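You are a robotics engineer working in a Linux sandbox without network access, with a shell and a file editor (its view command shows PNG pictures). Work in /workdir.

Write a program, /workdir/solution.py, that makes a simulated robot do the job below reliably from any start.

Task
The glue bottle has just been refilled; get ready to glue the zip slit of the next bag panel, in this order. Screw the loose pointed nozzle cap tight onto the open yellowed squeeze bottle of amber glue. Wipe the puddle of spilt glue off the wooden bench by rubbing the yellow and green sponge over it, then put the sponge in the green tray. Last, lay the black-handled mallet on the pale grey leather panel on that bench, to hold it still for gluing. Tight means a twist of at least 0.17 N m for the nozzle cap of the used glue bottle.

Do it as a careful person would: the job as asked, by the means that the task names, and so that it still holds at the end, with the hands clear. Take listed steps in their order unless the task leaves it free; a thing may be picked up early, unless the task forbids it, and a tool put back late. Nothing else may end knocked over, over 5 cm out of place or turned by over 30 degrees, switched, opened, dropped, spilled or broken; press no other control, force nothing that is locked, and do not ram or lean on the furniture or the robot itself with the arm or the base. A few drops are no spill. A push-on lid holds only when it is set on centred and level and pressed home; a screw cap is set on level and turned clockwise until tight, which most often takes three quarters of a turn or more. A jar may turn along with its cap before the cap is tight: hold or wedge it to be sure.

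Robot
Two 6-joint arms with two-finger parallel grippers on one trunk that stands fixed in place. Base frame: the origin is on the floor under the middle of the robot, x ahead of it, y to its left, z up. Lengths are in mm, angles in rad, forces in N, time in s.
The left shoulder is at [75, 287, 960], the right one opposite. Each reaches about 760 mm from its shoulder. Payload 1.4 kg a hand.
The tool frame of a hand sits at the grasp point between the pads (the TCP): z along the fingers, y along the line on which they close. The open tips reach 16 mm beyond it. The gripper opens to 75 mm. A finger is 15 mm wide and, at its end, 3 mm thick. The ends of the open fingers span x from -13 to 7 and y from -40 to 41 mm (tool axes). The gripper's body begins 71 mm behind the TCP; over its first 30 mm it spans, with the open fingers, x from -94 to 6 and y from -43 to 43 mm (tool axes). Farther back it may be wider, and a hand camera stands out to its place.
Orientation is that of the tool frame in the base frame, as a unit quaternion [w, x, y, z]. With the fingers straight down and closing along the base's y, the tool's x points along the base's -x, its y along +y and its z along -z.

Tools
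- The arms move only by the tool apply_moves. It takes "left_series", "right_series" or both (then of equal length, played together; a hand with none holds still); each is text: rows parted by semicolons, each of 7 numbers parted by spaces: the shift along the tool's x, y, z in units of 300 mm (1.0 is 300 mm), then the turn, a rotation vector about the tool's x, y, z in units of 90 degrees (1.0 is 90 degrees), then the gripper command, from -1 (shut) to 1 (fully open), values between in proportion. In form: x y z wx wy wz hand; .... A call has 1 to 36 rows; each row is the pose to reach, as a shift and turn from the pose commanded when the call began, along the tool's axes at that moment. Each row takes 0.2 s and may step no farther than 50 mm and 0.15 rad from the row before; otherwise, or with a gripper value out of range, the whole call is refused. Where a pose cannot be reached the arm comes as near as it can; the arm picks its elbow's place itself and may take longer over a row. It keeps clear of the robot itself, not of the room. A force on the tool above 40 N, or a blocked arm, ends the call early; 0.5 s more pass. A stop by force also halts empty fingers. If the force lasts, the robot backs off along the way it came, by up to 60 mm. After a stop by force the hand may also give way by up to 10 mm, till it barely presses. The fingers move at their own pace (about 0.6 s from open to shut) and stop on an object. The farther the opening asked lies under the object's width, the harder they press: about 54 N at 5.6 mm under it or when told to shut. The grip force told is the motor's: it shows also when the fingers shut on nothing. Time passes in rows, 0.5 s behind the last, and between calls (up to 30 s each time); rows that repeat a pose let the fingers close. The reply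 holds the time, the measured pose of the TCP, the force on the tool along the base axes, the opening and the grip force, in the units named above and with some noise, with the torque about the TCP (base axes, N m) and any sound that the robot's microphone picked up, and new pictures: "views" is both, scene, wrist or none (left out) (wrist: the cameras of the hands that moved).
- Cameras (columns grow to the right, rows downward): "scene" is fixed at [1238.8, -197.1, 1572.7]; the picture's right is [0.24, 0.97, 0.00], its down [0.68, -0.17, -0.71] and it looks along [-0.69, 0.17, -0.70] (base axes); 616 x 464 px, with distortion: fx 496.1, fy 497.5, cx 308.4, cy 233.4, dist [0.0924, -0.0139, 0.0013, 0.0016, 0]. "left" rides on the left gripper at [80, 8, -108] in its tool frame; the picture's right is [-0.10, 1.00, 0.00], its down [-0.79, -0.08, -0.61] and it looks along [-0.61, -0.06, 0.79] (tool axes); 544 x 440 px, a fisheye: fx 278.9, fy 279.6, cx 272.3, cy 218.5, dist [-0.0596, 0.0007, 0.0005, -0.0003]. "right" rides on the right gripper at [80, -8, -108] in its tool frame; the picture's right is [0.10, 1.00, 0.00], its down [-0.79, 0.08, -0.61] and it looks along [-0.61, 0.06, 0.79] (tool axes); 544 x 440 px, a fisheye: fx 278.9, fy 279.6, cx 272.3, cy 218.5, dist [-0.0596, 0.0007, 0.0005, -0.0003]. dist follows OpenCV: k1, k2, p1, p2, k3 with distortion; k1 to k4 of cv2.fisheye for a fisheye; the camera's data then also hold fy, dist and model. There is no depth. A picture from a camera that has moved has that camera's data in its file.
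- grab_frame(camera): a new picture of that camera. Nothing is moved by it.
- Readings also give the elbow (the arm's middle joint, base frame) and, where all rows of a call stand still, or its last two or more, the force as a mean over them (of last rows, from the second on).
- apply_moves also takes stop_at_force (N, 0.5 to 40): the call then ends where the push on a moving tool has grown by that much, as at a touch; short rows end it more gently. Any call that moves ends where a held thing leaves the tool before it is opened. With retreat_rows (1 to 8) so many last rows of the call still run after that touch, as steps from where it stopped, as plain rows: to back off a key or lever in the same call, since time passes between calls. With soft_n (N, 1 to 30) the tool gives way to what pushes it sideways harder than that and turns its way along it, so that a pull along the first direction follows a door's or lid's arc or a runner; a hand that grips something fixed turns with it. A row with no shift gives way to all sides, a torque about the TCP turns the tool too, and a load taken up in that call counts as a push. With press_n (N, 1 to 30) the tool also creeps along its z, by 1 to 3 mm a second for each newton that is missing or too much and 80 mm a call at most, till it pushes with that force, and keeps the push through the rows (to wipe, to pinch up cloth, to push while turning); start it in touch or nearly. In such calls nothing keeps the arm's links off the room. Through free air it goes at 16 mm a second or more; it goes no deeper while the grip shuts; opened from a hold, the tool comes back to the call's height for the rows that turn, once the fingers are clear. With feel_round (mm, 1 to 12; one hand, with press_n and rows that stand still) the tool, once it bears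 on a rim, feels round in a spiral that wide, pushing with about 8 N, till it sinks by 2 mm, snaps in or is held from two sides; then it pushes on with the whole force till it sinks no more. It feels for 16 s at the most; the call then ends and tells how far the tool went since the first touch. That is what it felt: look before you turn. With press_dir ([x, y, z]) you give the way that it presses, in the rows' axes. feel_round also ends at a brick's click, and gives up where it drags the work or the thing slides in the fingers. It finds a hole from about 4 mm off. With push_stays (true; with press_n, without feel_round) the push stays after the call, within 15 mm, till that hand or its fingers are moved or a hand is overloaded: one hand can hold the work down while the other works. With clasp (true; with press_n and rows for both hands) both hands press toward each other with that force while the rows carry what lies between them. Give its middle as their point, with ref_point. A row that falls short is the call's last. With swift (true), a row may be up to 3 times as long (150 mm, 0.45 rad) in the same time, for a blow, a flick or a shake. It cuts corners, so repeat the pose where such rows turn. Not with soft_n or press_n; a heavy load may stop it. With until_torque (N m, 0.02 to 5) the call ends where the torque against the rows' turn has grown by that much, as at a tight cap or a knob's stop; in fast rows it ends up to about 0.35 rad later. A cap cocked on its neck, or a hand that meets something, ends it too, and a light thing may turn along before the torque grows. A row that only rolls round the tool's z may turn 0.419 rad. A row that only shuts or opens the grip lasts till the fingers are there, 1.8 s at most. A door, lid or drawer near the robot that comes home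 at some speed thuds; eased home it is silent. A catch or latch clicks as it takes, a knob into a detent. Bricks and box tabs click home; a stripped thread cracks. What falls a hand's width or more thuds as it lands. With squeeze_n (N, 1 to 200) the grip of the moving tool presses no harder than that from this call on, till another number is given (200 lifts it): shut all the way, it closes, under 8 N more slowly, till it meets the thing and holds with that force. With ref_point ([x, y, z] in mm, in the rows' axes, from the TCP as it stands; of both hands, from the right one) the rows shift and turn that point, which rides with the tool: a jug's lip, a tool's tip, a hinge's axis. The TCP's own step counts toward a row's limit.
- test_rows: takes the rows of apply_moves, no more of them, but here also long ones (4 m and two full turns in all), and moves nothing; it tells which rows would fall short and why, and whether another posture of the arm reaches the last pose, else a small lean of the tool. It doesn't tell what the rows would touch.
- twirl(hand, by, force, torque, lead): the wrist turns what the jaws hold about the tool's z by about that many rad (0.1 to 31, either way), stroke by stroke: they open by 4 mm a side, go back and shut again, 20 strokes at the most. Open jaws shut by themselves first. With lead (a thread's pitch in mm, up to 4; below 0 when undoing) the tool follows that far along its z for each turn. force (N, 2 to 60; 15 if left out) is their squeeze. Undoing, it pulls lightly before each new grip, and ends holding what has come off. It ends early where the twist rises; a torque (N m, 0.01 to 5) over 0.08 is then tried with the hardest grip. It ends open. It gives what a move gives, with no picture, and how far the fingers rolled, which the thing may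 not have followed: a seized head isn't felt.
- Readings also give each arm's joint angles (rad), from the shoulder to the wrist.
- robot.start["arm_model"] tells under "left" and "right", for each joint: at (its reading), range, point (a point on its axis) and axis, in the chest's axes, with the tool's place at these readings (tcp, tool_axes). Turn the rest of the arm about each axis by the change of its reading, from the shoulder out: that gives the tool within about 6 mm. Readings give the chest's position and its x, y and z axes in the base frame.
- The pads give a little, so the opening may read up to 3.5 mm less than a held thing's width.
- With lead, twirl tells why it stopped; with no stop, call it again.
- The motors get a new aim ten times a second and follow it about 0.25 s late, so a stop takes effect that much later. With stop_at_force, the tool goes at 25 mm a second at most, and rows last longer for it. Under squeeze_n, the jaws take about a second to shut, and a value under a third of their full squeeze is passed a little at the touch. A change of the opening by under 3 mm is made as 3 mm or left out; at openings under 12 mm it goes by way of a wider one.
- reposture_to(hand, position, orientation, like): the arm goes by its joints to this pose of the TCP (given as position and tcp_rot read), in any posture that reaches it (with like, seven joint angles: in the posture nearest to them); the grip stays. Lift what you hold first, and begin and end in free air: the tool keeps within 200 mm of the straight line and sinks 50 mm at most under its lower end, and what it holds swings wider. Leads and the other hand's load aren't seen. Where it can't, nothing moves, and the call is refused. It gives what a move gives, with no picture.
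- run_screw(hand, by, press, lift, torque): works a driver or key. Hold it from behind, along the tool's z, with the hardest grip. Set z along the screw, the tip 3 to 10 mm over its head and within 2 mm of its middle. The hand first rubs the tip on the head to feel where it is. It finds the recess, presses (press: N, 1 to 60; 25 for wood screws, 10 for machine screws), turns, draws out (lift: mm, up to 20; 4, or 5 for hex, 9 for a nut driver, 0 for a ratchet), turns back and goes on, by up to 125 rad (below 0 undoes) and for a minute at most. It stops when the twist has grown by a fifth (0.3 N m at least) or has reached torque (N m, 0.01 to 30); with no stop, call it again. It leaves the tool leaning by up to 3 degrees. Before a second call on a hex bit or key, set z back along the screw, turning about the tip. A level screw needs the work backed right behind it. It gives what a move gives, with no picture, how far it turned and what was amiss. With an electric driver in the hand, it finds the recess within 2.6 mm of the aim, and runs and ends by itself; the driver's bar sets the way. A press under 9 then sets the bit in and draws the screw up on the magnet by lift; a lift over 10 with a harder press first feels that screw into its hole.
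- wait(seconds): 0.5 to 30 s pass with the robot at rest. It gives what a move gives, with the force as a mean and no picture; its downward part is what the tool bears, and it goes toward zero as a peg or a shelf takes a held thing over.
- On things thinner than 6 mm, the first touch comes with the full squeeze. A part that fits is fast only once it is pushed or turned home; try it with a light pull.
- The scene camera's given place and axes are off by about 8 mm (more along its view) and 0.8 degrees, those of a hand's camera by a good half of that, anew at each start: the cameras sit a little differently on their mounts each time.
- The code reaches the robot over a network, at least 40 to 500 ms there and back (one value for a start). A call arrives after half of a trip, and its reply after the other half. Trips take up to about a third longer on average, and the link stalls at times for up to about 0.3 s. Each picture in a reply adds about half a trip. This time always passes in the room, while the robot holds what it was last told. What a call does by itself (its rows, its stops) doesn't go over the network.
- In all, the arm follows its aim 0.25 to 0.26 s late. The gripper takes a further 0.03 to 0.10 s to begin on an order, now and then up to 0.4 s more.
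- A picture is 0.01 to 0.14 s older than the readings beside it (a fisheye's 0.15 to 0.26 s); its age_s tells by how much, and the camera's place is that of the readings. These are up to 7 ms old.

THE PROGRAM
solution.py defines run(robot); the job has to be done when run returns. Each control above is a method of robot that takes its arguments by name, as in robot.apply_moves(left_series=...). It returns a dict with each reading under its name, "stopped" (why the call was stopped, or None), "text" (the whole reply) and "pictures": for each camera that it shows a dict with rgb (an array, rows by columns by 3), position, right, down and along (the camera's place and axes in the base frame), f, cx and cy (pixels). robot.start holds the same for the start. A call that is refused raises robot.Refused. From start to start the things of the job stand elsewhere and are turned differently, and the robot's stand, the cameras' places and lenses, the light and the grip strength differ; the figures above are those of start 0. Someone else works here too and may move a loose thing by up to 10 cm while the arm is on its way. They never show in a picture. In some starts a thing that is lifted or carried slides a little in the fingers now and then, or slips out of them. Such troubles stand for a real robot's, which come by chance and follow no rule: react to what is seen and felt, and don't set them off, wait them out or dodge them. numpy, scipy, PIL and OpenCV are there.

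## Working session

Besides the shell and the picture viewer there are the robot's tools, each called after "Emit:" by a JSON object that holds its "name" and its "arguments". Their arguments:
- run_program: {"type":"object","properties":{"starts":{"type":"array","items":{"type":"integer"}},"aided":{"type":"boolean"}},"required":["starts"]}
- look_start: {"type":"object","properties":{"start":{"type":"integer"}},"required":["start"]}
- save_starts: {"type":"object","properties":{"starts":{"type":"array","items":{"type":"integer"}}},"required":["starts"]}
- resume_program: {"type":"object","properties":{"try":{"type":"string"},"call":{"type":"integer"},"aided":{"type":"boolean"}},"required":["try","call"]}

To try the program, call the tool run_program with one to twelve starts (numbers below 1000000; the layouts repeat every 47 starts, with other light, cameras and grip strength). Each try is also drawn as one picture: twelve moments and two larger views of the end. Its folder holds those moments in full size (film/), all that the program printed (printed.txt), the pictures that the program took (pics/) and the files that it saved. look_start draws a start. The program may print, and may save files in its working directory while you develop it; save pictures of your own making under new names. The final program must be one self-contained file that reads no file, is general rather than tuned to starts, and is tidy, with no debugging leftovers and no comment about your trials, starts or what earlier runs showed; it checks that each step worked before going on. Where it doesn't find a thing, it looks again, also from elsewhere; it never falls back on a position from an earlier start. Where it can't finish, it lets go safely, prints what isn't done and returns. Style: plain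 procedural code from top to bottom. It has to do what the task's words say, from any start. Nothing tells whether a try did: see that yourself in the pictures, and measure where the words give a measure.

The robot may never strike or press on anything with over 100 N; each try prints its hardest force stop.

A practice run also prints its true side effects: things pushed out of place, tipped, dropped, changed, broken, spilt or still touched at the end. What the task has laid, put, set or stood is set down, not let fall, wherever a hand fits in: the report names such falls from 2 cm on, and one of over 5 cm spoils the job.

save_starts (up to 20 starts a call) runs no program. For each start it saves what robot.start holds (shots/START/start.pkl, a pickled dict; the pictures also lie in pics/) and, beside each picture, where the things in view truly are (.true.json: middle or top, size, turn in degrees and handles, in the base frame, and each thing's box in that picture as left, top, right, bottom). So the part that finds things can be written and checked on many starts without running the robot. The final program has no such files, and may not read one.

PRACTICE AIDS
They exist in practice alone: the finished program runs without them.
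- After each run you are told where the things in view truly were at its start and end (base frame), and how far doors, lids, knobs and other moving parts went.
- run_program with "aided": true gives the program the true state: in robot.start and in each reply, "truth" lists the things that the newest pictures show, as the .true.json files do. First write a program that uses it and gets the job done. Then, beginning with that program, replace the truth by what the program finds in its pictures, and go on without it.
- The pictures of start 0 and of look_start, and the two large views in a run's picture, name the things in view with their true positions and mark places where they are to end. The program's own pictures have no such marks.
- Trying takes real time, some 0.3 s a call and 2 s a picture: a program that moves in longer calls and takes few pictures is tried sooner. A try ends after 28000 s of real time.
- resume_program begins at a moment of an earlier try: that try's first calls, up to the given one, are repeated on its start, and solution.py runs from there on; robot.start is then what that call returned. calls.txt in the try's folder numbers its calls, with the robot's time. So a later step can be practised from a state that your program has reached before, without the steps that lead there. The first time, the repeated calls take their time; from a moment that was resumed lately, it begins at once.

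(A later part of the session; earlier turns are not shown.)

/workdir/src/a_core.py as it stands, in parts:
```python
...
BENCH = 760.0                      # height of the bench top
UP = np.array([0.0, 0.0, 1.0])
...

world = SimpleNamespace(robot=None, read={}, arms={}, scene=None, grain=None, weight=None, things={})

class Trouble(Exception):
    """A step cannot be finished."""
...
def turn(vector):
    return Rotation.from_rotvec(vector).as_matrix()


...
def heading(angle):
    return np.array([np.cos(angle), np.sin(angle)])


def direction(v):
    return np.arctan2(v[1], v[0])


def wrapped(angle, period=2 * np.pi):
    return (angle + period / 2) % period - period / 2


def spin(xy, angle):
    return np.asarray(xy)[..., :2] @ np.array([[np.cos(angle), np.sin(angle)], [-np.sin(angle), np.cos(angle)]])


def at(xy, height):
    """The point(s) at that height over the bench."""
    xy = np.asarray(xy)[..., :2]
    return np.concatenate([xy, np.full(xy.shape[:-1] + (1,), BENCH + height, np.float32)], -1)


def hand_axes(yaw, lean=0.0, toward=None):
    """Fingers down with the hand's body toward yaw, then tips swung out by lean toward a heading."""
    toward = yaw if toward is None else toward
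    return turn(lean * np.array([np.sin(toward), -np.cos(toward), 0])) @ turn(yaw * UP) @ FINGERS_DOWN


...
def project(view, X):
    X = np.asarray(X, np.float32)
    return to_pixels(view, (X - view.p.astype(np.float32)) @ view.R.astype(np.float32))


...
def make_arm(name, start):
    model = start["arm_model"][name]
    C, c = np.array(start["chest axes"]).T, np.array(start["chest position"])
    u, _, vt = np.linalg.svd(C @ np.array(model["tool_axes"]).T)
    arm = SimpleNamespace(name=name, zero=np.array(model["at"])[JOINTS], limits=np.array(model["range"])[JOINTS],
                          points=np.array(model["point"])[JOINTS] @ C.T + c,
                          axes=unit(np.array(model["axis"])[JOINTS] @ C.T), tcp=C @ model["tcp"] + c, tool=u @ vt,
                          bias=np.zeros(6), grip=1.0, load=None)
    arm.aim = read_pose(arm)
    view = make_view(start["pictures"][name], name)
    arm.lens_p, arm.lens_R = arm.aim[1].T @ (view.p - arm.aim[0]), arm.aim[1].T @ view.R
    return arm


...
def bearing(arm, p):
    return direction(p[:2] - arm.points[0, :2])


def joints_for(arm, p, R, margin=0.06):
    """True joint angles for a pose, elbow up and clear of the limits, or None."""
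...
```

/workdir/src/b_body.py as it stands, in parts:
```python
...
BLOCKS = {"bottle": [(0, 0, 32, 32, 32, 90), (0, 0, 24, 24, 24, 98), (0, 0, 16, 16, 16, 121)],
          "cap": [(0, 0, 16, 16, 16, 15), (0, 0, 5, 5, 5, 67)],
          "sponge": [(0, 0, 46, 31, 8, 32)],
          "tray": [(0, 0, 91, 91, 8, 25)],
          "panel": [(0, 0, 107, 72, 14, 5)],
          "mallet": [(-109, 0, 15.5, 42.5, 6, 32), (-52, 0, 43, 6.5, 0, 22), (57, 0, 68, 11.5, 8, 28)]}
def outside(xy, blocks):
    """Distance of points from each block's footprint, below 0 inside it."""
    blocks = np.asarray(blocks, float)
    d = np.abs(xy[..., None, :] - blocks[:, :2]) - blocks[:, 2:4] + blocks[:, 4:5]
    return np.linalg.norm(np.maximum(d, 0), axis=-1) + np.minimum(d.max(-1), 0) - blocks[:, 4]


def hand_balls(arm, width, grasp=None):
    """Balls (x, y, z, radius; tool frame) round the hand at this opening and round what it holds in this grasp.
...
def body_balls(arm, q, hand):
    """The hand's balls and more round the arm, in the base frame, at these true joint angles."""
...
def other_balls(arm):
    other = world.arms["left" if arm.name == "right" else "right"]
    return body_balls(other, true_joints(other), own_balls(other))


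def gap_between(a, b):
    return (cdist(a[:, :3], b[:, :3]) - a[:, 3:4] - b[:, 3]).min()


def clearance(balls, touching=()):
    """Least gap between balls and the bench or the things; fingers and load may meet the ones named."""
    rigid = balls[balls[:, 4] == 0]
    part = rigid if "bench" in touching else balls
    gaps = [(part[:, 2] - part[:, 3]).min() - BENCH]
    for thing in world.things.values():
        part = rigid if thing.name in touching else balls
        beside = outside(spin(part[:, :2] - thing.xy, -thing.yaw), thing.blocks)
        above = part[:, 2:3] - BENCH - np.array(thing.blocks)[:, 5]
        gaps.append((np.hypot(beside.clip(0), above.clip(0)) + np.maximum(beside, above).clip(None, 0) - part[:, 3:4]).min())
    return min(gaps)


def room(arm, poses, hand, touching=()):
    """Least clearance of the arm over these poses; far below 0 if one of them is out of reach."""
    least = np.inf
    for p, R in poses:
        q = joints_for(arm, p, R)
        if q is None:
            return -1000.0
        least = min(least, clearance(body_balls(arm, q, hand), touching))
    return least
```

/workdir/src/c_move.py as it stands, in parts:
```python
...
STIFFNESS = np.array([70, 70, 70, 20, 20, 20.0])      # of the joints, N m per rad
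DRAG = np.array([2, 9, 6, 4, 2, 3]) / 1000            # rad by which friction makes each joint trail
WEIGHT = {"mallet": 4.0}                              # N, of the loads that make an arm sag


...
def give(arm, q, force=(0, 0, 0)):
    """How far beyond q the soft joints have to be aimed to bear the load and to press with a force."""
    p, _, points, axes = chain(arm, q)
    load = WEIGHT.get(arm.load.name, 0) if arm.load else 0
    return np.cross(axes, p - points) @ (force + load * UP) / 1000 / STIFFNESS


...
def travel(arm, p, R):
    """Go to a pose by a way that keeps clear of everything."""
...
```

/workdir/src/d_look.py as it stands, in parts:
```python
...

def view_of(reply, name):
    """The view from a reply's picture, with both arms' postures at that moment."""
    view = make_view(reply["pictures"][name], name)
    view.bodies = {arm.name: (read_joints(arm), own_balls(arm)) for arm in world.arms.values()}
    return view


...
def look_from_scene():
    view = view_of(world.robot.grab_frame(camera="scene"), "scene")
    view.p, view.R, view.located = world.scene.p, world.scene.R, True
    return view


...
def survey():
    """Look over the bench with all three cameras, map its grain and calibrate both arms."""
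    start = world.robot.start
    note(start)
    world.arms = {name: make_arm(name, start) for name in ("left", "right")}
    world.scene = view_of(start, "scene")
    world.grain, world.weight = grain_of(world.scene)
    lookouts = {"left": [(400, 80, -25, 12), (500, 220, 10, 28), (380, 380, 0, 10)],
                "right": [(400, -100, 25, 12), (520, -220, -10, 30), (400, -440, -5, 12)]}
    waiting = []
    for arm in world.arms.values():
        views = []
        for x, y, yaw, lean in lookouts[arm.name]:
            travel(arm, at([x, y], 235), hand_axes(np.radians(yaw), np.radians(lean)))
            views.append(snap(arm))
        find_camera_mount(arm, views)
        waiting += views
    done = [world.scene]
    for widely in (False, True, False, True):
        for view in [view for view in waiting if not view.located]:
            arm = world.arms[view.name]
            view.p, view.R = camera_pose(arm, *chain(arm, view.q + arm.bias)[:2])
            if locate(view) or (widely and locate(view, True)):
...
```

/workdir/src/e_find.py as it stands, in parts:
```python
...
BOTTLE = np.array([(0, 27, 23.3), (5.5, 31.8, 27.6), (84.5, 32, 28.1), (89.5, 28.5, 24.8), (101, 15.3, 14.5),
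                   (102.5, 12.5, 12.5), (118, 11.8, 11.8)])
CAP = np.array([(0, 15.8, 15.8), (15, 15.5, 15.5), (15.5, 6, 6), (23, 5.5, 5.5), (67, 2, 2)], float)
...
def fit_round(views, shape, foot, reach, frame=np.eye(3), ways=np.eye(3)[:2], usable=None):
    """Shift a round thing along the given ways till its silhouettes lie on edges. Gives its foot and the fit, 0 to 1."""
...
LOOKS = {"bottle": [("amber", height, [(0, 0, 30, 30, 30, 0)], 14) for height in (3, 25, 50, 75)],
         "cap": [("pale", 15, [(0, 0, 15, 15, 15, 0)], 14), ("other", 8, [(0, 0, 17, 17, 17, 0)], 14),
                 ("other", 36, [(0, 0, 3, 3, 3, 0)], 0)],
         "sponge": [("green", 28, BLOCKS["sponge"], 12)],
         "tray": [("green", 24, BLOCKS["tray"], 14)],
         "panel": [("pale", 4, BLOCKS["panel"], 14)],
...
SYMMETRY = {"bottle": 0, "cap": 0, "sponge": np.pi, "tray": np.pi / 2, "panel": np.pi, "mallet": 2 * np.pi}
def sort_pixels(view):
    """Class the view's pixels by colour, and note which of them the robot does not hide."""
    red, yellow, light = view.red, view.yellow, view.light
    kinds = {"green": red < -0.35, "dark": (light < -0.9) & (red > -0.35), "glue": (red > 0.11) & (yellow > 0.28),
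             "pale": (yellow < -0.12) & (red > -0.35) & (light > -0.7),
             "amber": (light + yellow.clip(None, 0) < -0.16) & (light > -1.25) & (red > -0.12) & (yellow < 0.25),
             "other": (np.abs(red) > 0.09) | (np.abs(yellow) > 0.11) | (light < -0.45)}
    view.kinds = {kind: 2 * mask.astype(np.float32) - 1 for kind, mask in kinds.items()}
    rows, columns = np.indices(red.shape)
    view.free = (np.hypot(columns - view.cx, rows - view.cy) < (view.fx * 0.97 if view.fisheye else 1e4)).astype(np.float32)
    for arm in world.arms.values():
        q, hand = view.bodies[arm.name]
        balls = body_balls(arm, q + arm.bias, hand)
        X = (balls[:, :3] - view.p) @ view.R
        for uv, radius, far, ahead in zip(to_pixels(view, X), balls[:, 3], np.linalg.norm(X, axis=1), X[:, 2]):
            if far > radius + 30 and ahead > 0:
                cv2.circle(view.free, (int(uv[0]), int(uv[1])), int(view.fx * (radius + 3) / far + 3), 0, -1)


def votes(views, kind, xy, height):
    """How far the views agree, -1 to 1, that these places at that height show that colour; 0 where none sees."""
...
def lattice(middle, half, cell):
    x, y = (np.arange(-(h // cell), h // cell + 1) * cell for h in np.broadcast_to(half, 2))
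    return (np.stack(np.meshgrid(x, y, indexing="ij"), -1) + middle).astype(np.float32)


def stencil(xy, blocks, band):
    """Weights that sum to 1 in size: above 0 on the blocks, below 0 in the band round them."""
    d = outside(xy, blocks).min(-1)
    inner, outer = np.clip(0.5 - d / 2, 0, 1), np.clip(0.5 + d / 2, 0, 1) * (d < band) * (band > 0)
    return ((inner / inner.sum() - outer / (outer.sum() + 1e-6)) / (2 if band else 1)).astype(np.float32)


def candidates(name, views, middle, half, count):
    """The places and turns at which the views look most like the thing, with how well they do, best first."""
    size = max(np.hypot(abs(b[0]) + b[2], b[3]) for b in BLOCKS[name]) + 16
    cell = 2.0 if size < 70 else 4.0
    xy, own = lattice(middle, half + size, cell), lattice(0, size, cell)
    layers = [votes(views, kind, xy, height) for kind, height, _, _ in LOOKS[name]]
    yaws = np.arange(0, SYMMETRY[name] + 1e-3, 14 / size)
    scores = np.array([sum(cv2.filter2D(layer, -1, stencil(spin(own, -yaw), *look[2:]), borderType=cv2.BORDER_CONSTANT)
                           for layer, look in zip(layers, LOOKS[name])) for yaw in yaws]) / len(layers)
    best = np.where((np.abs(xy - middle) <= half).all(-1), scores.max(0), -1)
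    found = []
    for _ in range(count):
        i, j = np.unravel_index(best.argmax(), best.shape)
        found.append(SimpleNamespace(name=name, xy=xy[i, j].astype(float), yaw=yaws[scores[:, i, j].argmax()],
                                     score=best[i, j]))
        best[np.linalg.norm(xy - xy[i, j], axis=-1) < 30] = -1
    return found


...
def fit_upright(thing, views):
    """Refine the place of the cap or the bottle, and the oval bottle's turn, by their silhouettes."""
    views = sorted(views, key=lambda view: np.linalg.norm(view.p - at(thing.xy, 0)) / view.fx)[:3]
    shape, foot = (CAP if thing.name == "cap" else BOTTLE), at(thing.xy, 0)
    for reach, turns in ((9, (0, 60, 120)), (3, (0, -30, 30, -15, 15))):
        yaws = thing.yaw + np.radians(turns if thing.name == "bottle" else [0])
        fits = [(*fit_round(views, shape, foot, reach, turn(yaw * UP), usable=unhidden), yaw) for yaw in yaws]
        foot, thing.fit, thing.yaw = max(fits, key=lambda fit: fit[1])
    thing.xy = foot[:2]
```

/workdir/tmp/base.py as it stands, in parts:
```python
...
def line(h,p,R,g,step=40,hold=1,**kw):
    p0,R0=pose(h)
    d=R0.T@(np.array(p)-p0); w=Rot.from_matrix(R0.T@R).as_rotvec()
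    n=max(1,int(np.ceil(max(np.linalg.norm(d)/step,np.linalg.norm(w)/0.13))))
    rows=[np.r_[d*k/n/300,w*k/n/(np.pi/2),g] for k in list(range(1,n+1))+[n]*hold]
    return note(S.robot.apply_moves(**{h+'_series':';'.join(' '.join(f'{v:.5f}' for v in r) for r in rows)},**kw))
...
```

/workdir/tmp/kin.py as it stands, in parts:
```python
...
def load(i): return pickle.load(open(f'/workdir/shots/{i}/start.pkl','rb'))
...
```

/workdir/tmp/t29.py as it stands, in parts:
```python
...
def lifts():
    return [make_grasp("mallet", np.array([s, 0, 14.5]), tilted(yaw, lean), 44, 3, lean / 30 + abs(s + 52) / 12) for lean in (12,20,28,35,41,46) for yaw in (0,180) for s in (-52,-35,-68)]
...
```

```bash
cd /workdir && cp -r src old/src2 && python - <<'EOF'
import re
def sub(f,a,b):
    s=open(f).read(); assert s.count(a)==1,(f,a,s.count(a)); open(f,'w').write(s.replace(a,b))
sub('src/a_core.py',"bias=np.zeros(6), grip=1.0, load=None)","bias=np.zeros(6), grip=1.0, load=None, burden=0.0)")
sub('src/a_core.py',"grain=None, weight=None, things={})","grain=None, weight=None, things={}, glue=None)")
sub('src/b_body.py','''        beside = outside(spin(part[:, :2] - thing.xy, -thing.yaw), thing.blocks)
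        above = part[:, 2:3] - BENCH - np.array(thing.blocks)[:, 5]
''','''        beside = outside(spin(part[:, :2] - thing.xy, -thing.yaw), BLOCKS[thing.name])
        above = part[:, 2:3] - BENCH - thing.base - np.array(BLOCKS[thing.name])[:, 5]
''')
sub('src/b_body.py','''    least = np.inf
    for p, R in poses:
        q = joints_for(arm, p, R)
        if q is None:
            return -1000.0
        least = min(least, clearance(body_balls(arm, q, hand), touching))
    return least
''','''    least = np.inf
    for p, R in poses:
        q = joints_for(arm, p, R)
        if q is None:
            return -1000.0
        balls = body_balls(arm, q, hand)
        least = min(least, clearance(balls, touching), gap_between(balls, other_balls(arm)))
    return least
''')
sub('src/c_move.py','''WEIGHT = {"mallet": 4.0}                              # N, of the loads that make an arm sag
''','')
sub('src/c_move.py','''    load = WEIGHT.get(arm.load.name, 0) if arm.load else 0
    return np.cross(axes, p - points) @ (force + load * UP) / 1000 / STIFFNESS''','''    return np.cross(axes, p - points) @ (force + arm.burden * UP) / 1000 / STIFFNESS''')
sub('src/d_look.py','''def view_of(''','''# Where each hand looks over the bench from, as x, y, yaw and lean in degrees. It rests at the last place.
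LOOKOUTS = {"left": [(400, 80, -25, 12), (500, 220, 10, 28), (380, 380, 0, 10)],
            "right": [(400, -100, 25, 12), (520, -220, -10, 30), (400, -440, -5, 12)]}


def go_to_lookout(arm, index=-1):
    x, y, yaw, lean = LOOKOUTS[arm.name][index]
    travel(arm, at([x, y], 235), hand_axes(np.radians(yaw), np.radians(lean)))


def view_of(''')
sub('src/d_look.py','''    lookouts = {"left": [(400, 80, -25, 12), (500, 220, 10, 28), (380, 380, 0, 10)],
                "right": [(400, -100, 25, 12), (520, -220, -10, 30), (400, -440, -5, 12)]}
''','')
sub('src/d_look.py','''        for x, y, yaw, lean in lookouts[arm.name]:
            travel(arm, at([x, y], 235), hand_axes(np.radians(yaw), np.radians(lean)))
''','''        for index in range(3):
            go_to_lookout(arm, index)
''')
sub('src/e_find.py','''             "other": (np.abs(red) > 0.09) | (np.abs(yellow) > 0.11) | (light < -0.45)}''','''             "other": (np.abs(red) > 0.09) | (np.abs(yellow) > 0.11) | (light < -0.45), "any": np.isfinite(light)}''')
sub('src/e_find.py','''        found.append(SimpleNamespace(name=name, xy=xy[i, j].astype(float), yaw=yaws[scores[:, i, j].argmax()],
                                     score=best[i, j]))
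''','''        yaw = yaws[scores[:, i, j].argmax()]
        seen = np.mean([(votes(views, "any", xy[i, j] + own, look[1]) * np.abs(stencil(spin(own, -yaw), *look[2:]))).sum()
                        for look in LOOKS[name]])
        found.append(SimpleNamespace(name=name, xy=xy[i, j].astype(float), yaw=yaw, base=0.0, fit=1.0, seen=seen,
                                     score=best[i, j] / (0.3 + 0.7 * seen)))
''')
sub('src/e_find.py','''    shape, foot = (CAP if thing.name == "cap" else BOTTLE), at(thing.xy, 0)
    for reach, turns in ((9, (0, 60, 120)), (3, (0, -30, 30, -15, 15))):
        yaws = thing.yaw + np.radians(turns if thing.name == "bottle" else [0])
        fits = [(*fit_round(views, shape, foot, reach, turn(yaw * UP), usable=unhidden), yaw) for yaw in yaws]
        foot, thing.fit, thing.yaw = max(fits, key=lambda fit: fit[1])
    thing.xy = foot[:2]
''','''    shape, foot, oval = (CAP if thing.name == "cap" else BOTTLE), at(thing.xy, thing.base), 0.0
    for reach, turns in ((9, (0, 60, 120)), (3, (0, -30, 30, -15, 15))):
        yaws = oval + np.radians(turns if thing.name == "bottle" else [0])
        fits = [(*fit_round(views, shape, foot, reach, turn(yaw * UP), usable=unhidden), yaw) for yaw in yaws]
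        foot, thing.fit, oval = max(fits, key=lambda fit: fit[1])
    thing.xy = foot[:2]


# ---------------------------------------------------------------- keeping track of the things

LEAST = {"bottle": 0.25, "cap": 0.5, "sponge": 0.55, "tray": 0.6, "panel": 0.62, "mallet": 0.36}   # score of a find
WHOLE_BENCH = np.array([600, -50]), np.array([330, 600])      # its middle and half its size


def find(name, views, middle, half):
    """The thing as the views show it within half of a place, or None."""
    flat = SYMMETRY[name] > 0
    found = [thing for thing in candidates(name, views, middle, half, 1 if flat else 3) if thing.score > LEAST[name]]
    for thing in found:
        (fit_flat if flat else fit_upright)(thing, views)
    return max((thing for thing in found if thing.fit > 0.55), key=lambda thing: thing.score + thing.fit, default=None)


def refind(name, views, trifle=0.0):
    """Bring a thing's place up to date unless the change is a trifle. Tells the change in mm, or None if not seen."""
    old = world.things[name]
    new = find(name, views, old.xy, 130)
    if not new:
        return None
    twist = wrapped(new.yaw - old.yaw, SYMMETRY[name] or 2 * np.pi)
    change = np.linalg.norm(new.xy - old.xy) + 60 * abs(twist)
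    if change > trifle:
        old.xy, old.yaw = new.xy, old.yaw + twist
        if name == "bottle" and capped():
            world.things["cap"].xy = new.xy
    return change


def capped():
    return "cap" in world.things and world.things["cap"].base > 50


def check_on(name, views):
    """Find a thing again, and any other that has been moved. Tells the largest change in mm."""
    changes = {other: refind(other, views, 0 if other == name else 25)
               for other, thing in world.things.items() if other == name or not thing.base}
    if changes[name] is None:
        raise Trouble(f"the {name} is not where it was")
    return max(change for other, change in changes.items() if other == name or (change or 0) > 25)


def glue_shown(views, xy):
    """The views' votes for glue at these places, without what the amber bottle hides."""
    for view in views:
        sort_pixels(view)
        for height in range(10, 110, 10):
            X = at(world.things["bottle"].xy, height)
            radius = view.fx * 38 / np.linalg.norm(X - view.p)
            cv2.circle(view.free, tuple(int(c) for c in project(view, X)), int(radius), 0, -1)
    return votes(views, "glue", xy, 0)


def find_puddle(views):
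    """Places 2 mm apart that cover the largest patch of glue on the bench, or None."""
    xy = lattice(*WHOLE_BENCH, 2.0)
    mask = cv2.morphologyEx((glue_shown(views, xy) > 0.2).astype(np.uint8), cv2.MORPH_OPEN, np.ones((3, 3), np.uint8))
    count, labels, stats, _ = cv2.connectedComponentsWithStats(cv2.morphologyEx(mask, cv2.MORPH_CLOSE, np.ones((7, 7), np.uint8)))
    if count < 2 or stats[1:, cv2.CC_STAT_AREA].max() < 300:
        return None
    return xy[labels == 1 + stats[1:, cv2.CC_STAT_AREA].argmax()]


def take_stock(views):
    """Search the whole bench for everything that has not been put in its place yet."""
    for name in BLOCKS:
        if name not in world.things or not world.things[name].base:
            thing = find(name, views, *WHOLE_BENCH)
            if thing:
                world.things[name] = thing
    if capped():
        world.things["cap"].xy = world.things["bottle"].xy
    if world.glue is None and "bottle" in world.things:
        world.glue = find_puddle(views)


def look_round():
    """Look over the whole bench again from all lookouts."""
    views = []
    for arm in world.arms.values():
        for index in range(3):
            go_to_lookout(arm, index)
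            views.append(look(arm))
    take_stock([view for view in views if view.located] + [look_from_scene()])


def known(name):
    if name not in world.things:
        raise Trouble(f"the {name} has not been found")
    return world.things[name]
''')
EOF
cat > src/f_plan.py <<'EOF'


# ---------------------------------------------------------------- choosing grasps and places

CAP_FOOT = 106.0                   # height of the screwed-on cap's lower edge
TRAY_FLOOR, PANEL_TOP = 3.0, 3.0


def make_place(xy, yaw=0.0, base=0.0, cost=0.0):
    return SimpleNamespace(xy=np.array(xy, float), yaw=yaw, base=base, cost=cost)


def make_grasp(name, spot, R, width, floor, cost=0.0):
    """A tool pose in a thing's own frame: pads round the spot, opened to width, tips that far over its foot."""
    tips = np.array([(x, y, 16) for x in (-13, 7) for y in (-width / 2, width / 2)]) @ R.T
    along = (spot[2] - floor + tips[:, 2].min() + 3 * R[2, 0]) / R[2, 2]
    return SimpleNamespace(name=name, p=spot - R @ [-3, 0, along], R=R, width=width, cost=cost)


def tilted(yaw, lean, roll=0):
    """Hand axes from degrees: leaning along the hand's body, and rolled sideways about that line."""
    return turn(np.radians(roll) * np.r_[heading(np.radians(yaw)), 0]) @ hand_axes(np.radians(yaw), np.radians(lean))


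def raised(p, R, height):
    """A pose raised by height. A leaning hand also draws back as it rises, which keeps it within reach."""
    return p + height * UP - max(0, height - 20) * R[:, 2] * [1, 1, 0] * (R[2, 2] > -0.95), R


def pose_for(grasp, place, height=0.0):
    """The tool's pose with the grasped thing at a place, or raised over it."""
    Z = turn(place.yaw * UP)
    return raised(at(place.xy, place.base) + Z @ grasp.p, Z @ grasp.R, height)


def facing(grasp, xy, yaw, base=0.0, cost=0.0):
    """The place for a held thing at which the hand's body points toward yaw."""
    return make_place(xy, yaw - direction(-grasp.R[:, 0]), base, cost)


def cheapest(options, extra_cost):
    """The option with the least sum of its own cost and a further one that takes time to work out, and that sum."""
    best, least = None, np.inf
    for option in sorted(options, key=lambda option: option.cost):
        if option.cost >= least:
            break
        cost = option.cost + extra_cost(option)
        if cost < least:
            best, least = option, cost
    return best, least


def tightness(gap):
    """What a small clearance costs."""
    return max(0.0, 22 - gap) / 5 if gap > 5 else np.inf


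def pick_cost(arm, grasp, place):
    poses = [pose_for(grasp, place, height) for height in (20, 70, 45, 0)]
    return tightness(room(arm, poses, hand_balls(arm, grasp.width), (grasp.name, "bench")))


def put_cost(arm, grasp, place, onto=None):
    poses = [pose_for(grasp, place, height) for height in (20, 70, 45, 0)]
    return tightness(room(arm, poses, hand_balls(arm, grasp.width, grasp), (grasp.name, "bench", onto)))


def cap_grasp(yaw, lean, cost=0.0):
    return make_grasp("cap", np.array([0, 0, 10]), tilted(yaw, lean), 46, 2, cost)


def bodies_round_cap(arm, lean):
    """The yaws at which the hand could turn the cap, clockwise, each with the arm's balls or None if out of reach."""
    grasp, hand, bottle = cap_grasp(0, lean), hand_balls(arm, 42), known("bottle")
    bodies = []
    for yaw in bearing(arm, bottle.xy) + np.radians(np.arange(100, -125, -10)):
        low, high = (joints_for(arm, *pose_for(grasp, make_place(bottle.xy, yaw, CAP_FOOT), h)) for h in (0, 34))
        bodies.append((yaw, None if low is None or high is None else body_balls(arm, low, hand)))
    return bodies


def longest_stroke(bodies, others):
    """The first yaw and the sweep of the longest clockwise stroke that keeps clear of the other arm's balls."""
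    best = (0.0, 0.0)
    for clear, run in itertools.groupby(bodies, lambda body: body[1] is not None and gap_between(body[1], others) > 8):
        yaws = [yaw for yaw, _ in run]
        if clear and yaws[0] - yaws[-1] > best[1]:
            best = (yaws[0], yaws[0] - yaws[-1])
    return best


def best_stroke(bodies_by_lean, others):
    """The cost, the hand's lean, the first yaw and the sweep of the best stroke."""
    return min((lean / 8 + 2 / sweep if sweep > 0.3 else np.inf, lean, yaw, sweep)
               for lean, bodies in bodies_by_lean.items() for yaw, sweep in [longest_stroke(bodies, others)])


def best_hold(left, right):
    """A grasp round the bottle's body, from the side, that leaves the other hand room to turn the cap."""
    bottle = known("bottle")
    bodies = {lean: bodies_round_cap(right, lean) for lean in (0, 8, 15, 32)}
    toward = np.degrees(bearing(left, bottle.xy))
    grasps = [SimpleNamespace(name="bottle", p=[0, 0, 80] - R @ [0, 0, 13], R=R, width=75, cost=abs(skew) / 40)
              for skew, lean in itertools.product(range(-40, 41, 10), (78, 72)) for R in [tilted(toward + skew, lean)]]

    def extra_cost(grasp):
        cost = pick_cost(left, grasp, bottle)
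        if cost < np.inf:
            held = body_balls(left, joints_for(left, *pose_for(grasp, bottle)), hand_balls(left, 60))
            cost += best_stroke(bodies, held)[0]
        return cost

    return cheapest(grasps, extra_cost)[0]


def sponge_grasps(rolls):
    return [make_grasp("sponge", np.array([0, 0, 20]), tilted(yaw, lean, roll), 75, 10 - abs(roll) / 4,
                       abs(lean - 24) / 12 + abs(roll) / 10)
            for yaw, lean, roll in itertools.product((0, 180), (12, 20, 28, 36, 44), rolls)]


def wiping_lanes(arm, grasp, yaw):
    """Side-to-side lanes over the glue, as far as there is room for them, and the share of the glue they cover."""
    glue, hand = spin(world.glue, -yaw), hand_balls(arm, 40, grasp)
    near, far = glue[:, 0].min() + 28, glue[:, 0].max() - 28
    lanes, covered = [], np.zeros(len(glue), bool)
    for ahead in np.linspace(near, far, int((far - near) / 45) + 2) if far > near else [(near + far) / 2]:
        band = np.abs(glue[:, 0] - ahead) < 40
        if not band.any():
            continue
        across = np.arange(glue[band, 1].min() - 6, glue[band, 1].max() + 13, 6)
        places = [(side, facing(grasp, spin([ahead, side], yaw), yaw)) for side in across]
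        runs = itertools.groupby(places, lambda spot: room(arm, [pose_for(grasp, spot[1], 10)], hand, ("bench",)) > 6
                                 and room(arm, [pose_for(grasp, spot[1])], hand, ("bench", "panel")) > 6)
        run = max((list(run) for clear, run in runs if clear), key=len, default=[])
        if len(run) > 2:
            lanes.append([place for _, place in run])
            covered |= band & (glue[:, 1] > run[0][0] - 26) & (glue[:, 1] < run[-1][0] + 26)
    return lanes, covered.mean()


def best_wipe(arm, grasp):
    """The lanes that cover most of the glue, and the share that they cover."""
    best = ([], 0.0)
    for skew in (0, -20, 20, -40, 40):
        lanes, share = wiping_lanes(arm, grasp, bearing(arm, world.glue.mean(0)) + np.radians(skew))
        if share > best[1]:
            best = (lanes, share)
        if share == 1:
            break
    return best


def best_spot_in_tray(arm, grasp):
    tray = known("tray")
    spots = [facing(grasp, tray.xy, bearing(arm, tray.xy) + np.radians(skew), TRAY_FLOOR, abs(skew) / 30)
             for skew in range(-90, 91, 15)]
    return cheapest(spots, lambda spot: put_cost(arm, grasp, spot, "tray"))


def mallet_lifts():
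    """Grasps on the shaft, near the centre of mass."""
    return [make_grasp("mallet", np.array([s, 0, 14.5]), tilted(yaw, lean), 44, 3, lean / 30 + abs(s + 52) / 12)
            for yaw, lean, s in itertools.product((0, 180), (12, 20, 28, 35, 41, 46), (-52, -35, -68))]


def mallet_slides():
    """Grasps that will do for sliding the mallet: anywhere along it, or on either half of its head."""
    grasps = []
    for side, lean in itertools.product((-1, 1), (10, 20, 28, 36, 43, 50, 53)):
        grasps += [make_grasp("mallet", np.array([s, 0, 14.0]), tilted(90 + 90 * side, lean, roll), 44, 3,
                              lean / 30 + abs(s + 55) / 80 + abs(roll) / 10)
                   for s, roll in itertools.product((-72, -45, -15, 25, 60, 95), (0, -16, 16))]
        grasps.append(make_grasp("mallet", np.array([-109, -side * 25, 15.5]), tilted(90 * side, lean), 54, 3, 1 + lean / 30))
    return grasps


def best_rest_on_panel(arm, grasp):
    """A place for the mallet with head and handle both on the panel, rather on the near side of its slit."""
    panel = known("panel")
    near = heading(wrapped(panel.yaw + np.pi / 2, np.pi) + np.pi)
    rests = [make_place(panel.xy + 22 * heading(yaw) + shift * near, yaw, PANEL_TOP, abs(skew) / 15 + abs(shift - 12) / 20)
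             for skew, shift, flip in itertools.product((0, -12, 12, -24, 24, -36, 36), (12, 0, 24), (0, np.pi))
             for yaw in [panel.yaw + flip + np.radians(skew)]]
    return cheapest(rests, lambda rest: put_cost(arm, grasp, rest, "panel"))


def slide_path(start, end, step):
    n = int((np.linalg.norm(end.xy - start.xy) + 150 * abs(end.yaw - start.yaw)) / step) + 1
    return [make_place(start.xy + (end.xy - start.xy) * k / n, start.yaw + (end.yaw - start.yaw) * k / n)
            for k in range(1, n + 1)]


def best_slide(arm, lifts, slides):
    """A grasp for sliding a thing, and where to, so that one of the lifts can take it there or it at least gets nearer."""
    thing = world.things.pop(lifts[0].name)
    inward = bearing(arm, thing.xy) + np.pi
    shifts = [np.zeros(2)] + [far * heading(inward + np.radians(a)) for far in (50, 100, 160) for a in (0, -35, 35, -70, 70)]
    ends = [make_place(thing.xy + shift, thing.yaw + np.radians(twist), 0, np.linalg.norm(shift) / 80 + abs(twist) / 40)
            for shift, twist in itertools.product(shifts, range(-80, 81, 20)) if twist or shift.any()]
    world.things[thing.name] = thing
    slides = [grasp for grasp in slides if pick_cost(arm, grasp, thing) < np.inf]

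    def slide_cost(grasp, end):
        poses = [pose_for(grasp, place) for place in slide_path(thing, end, 40)[::-1]] + [pose_for(grasp, end, 45)]
        return tightness(room(arm, poses, hand_balls(arm, grasp.width, grasp), (grasp.name, "bench")))

    def extra_cost(end):
        if end.xy[0] - abs(140 * np.cos(end.yaw)) < 400 and end.xy[0] < thing.xy[0] - 1 and thing.name == "mallet":
            return np.inf
        lift = cheapest(lifts, lambda grasp: pick_cost(arm, grasp, end))[1]
        end.grasp, slide = cheapest(slides, lambda grasp: slide_cost(grasp, end))
        return slide + min(2 * lift, 30 + np.linalg.norm(end.xy - arm.points[0, :2]) / 20)

    end = cheapest(ends, extra_cost)[0]
    return (end.grasp, end) if end else (None, None)
EOF
```

```text
(no output)
```

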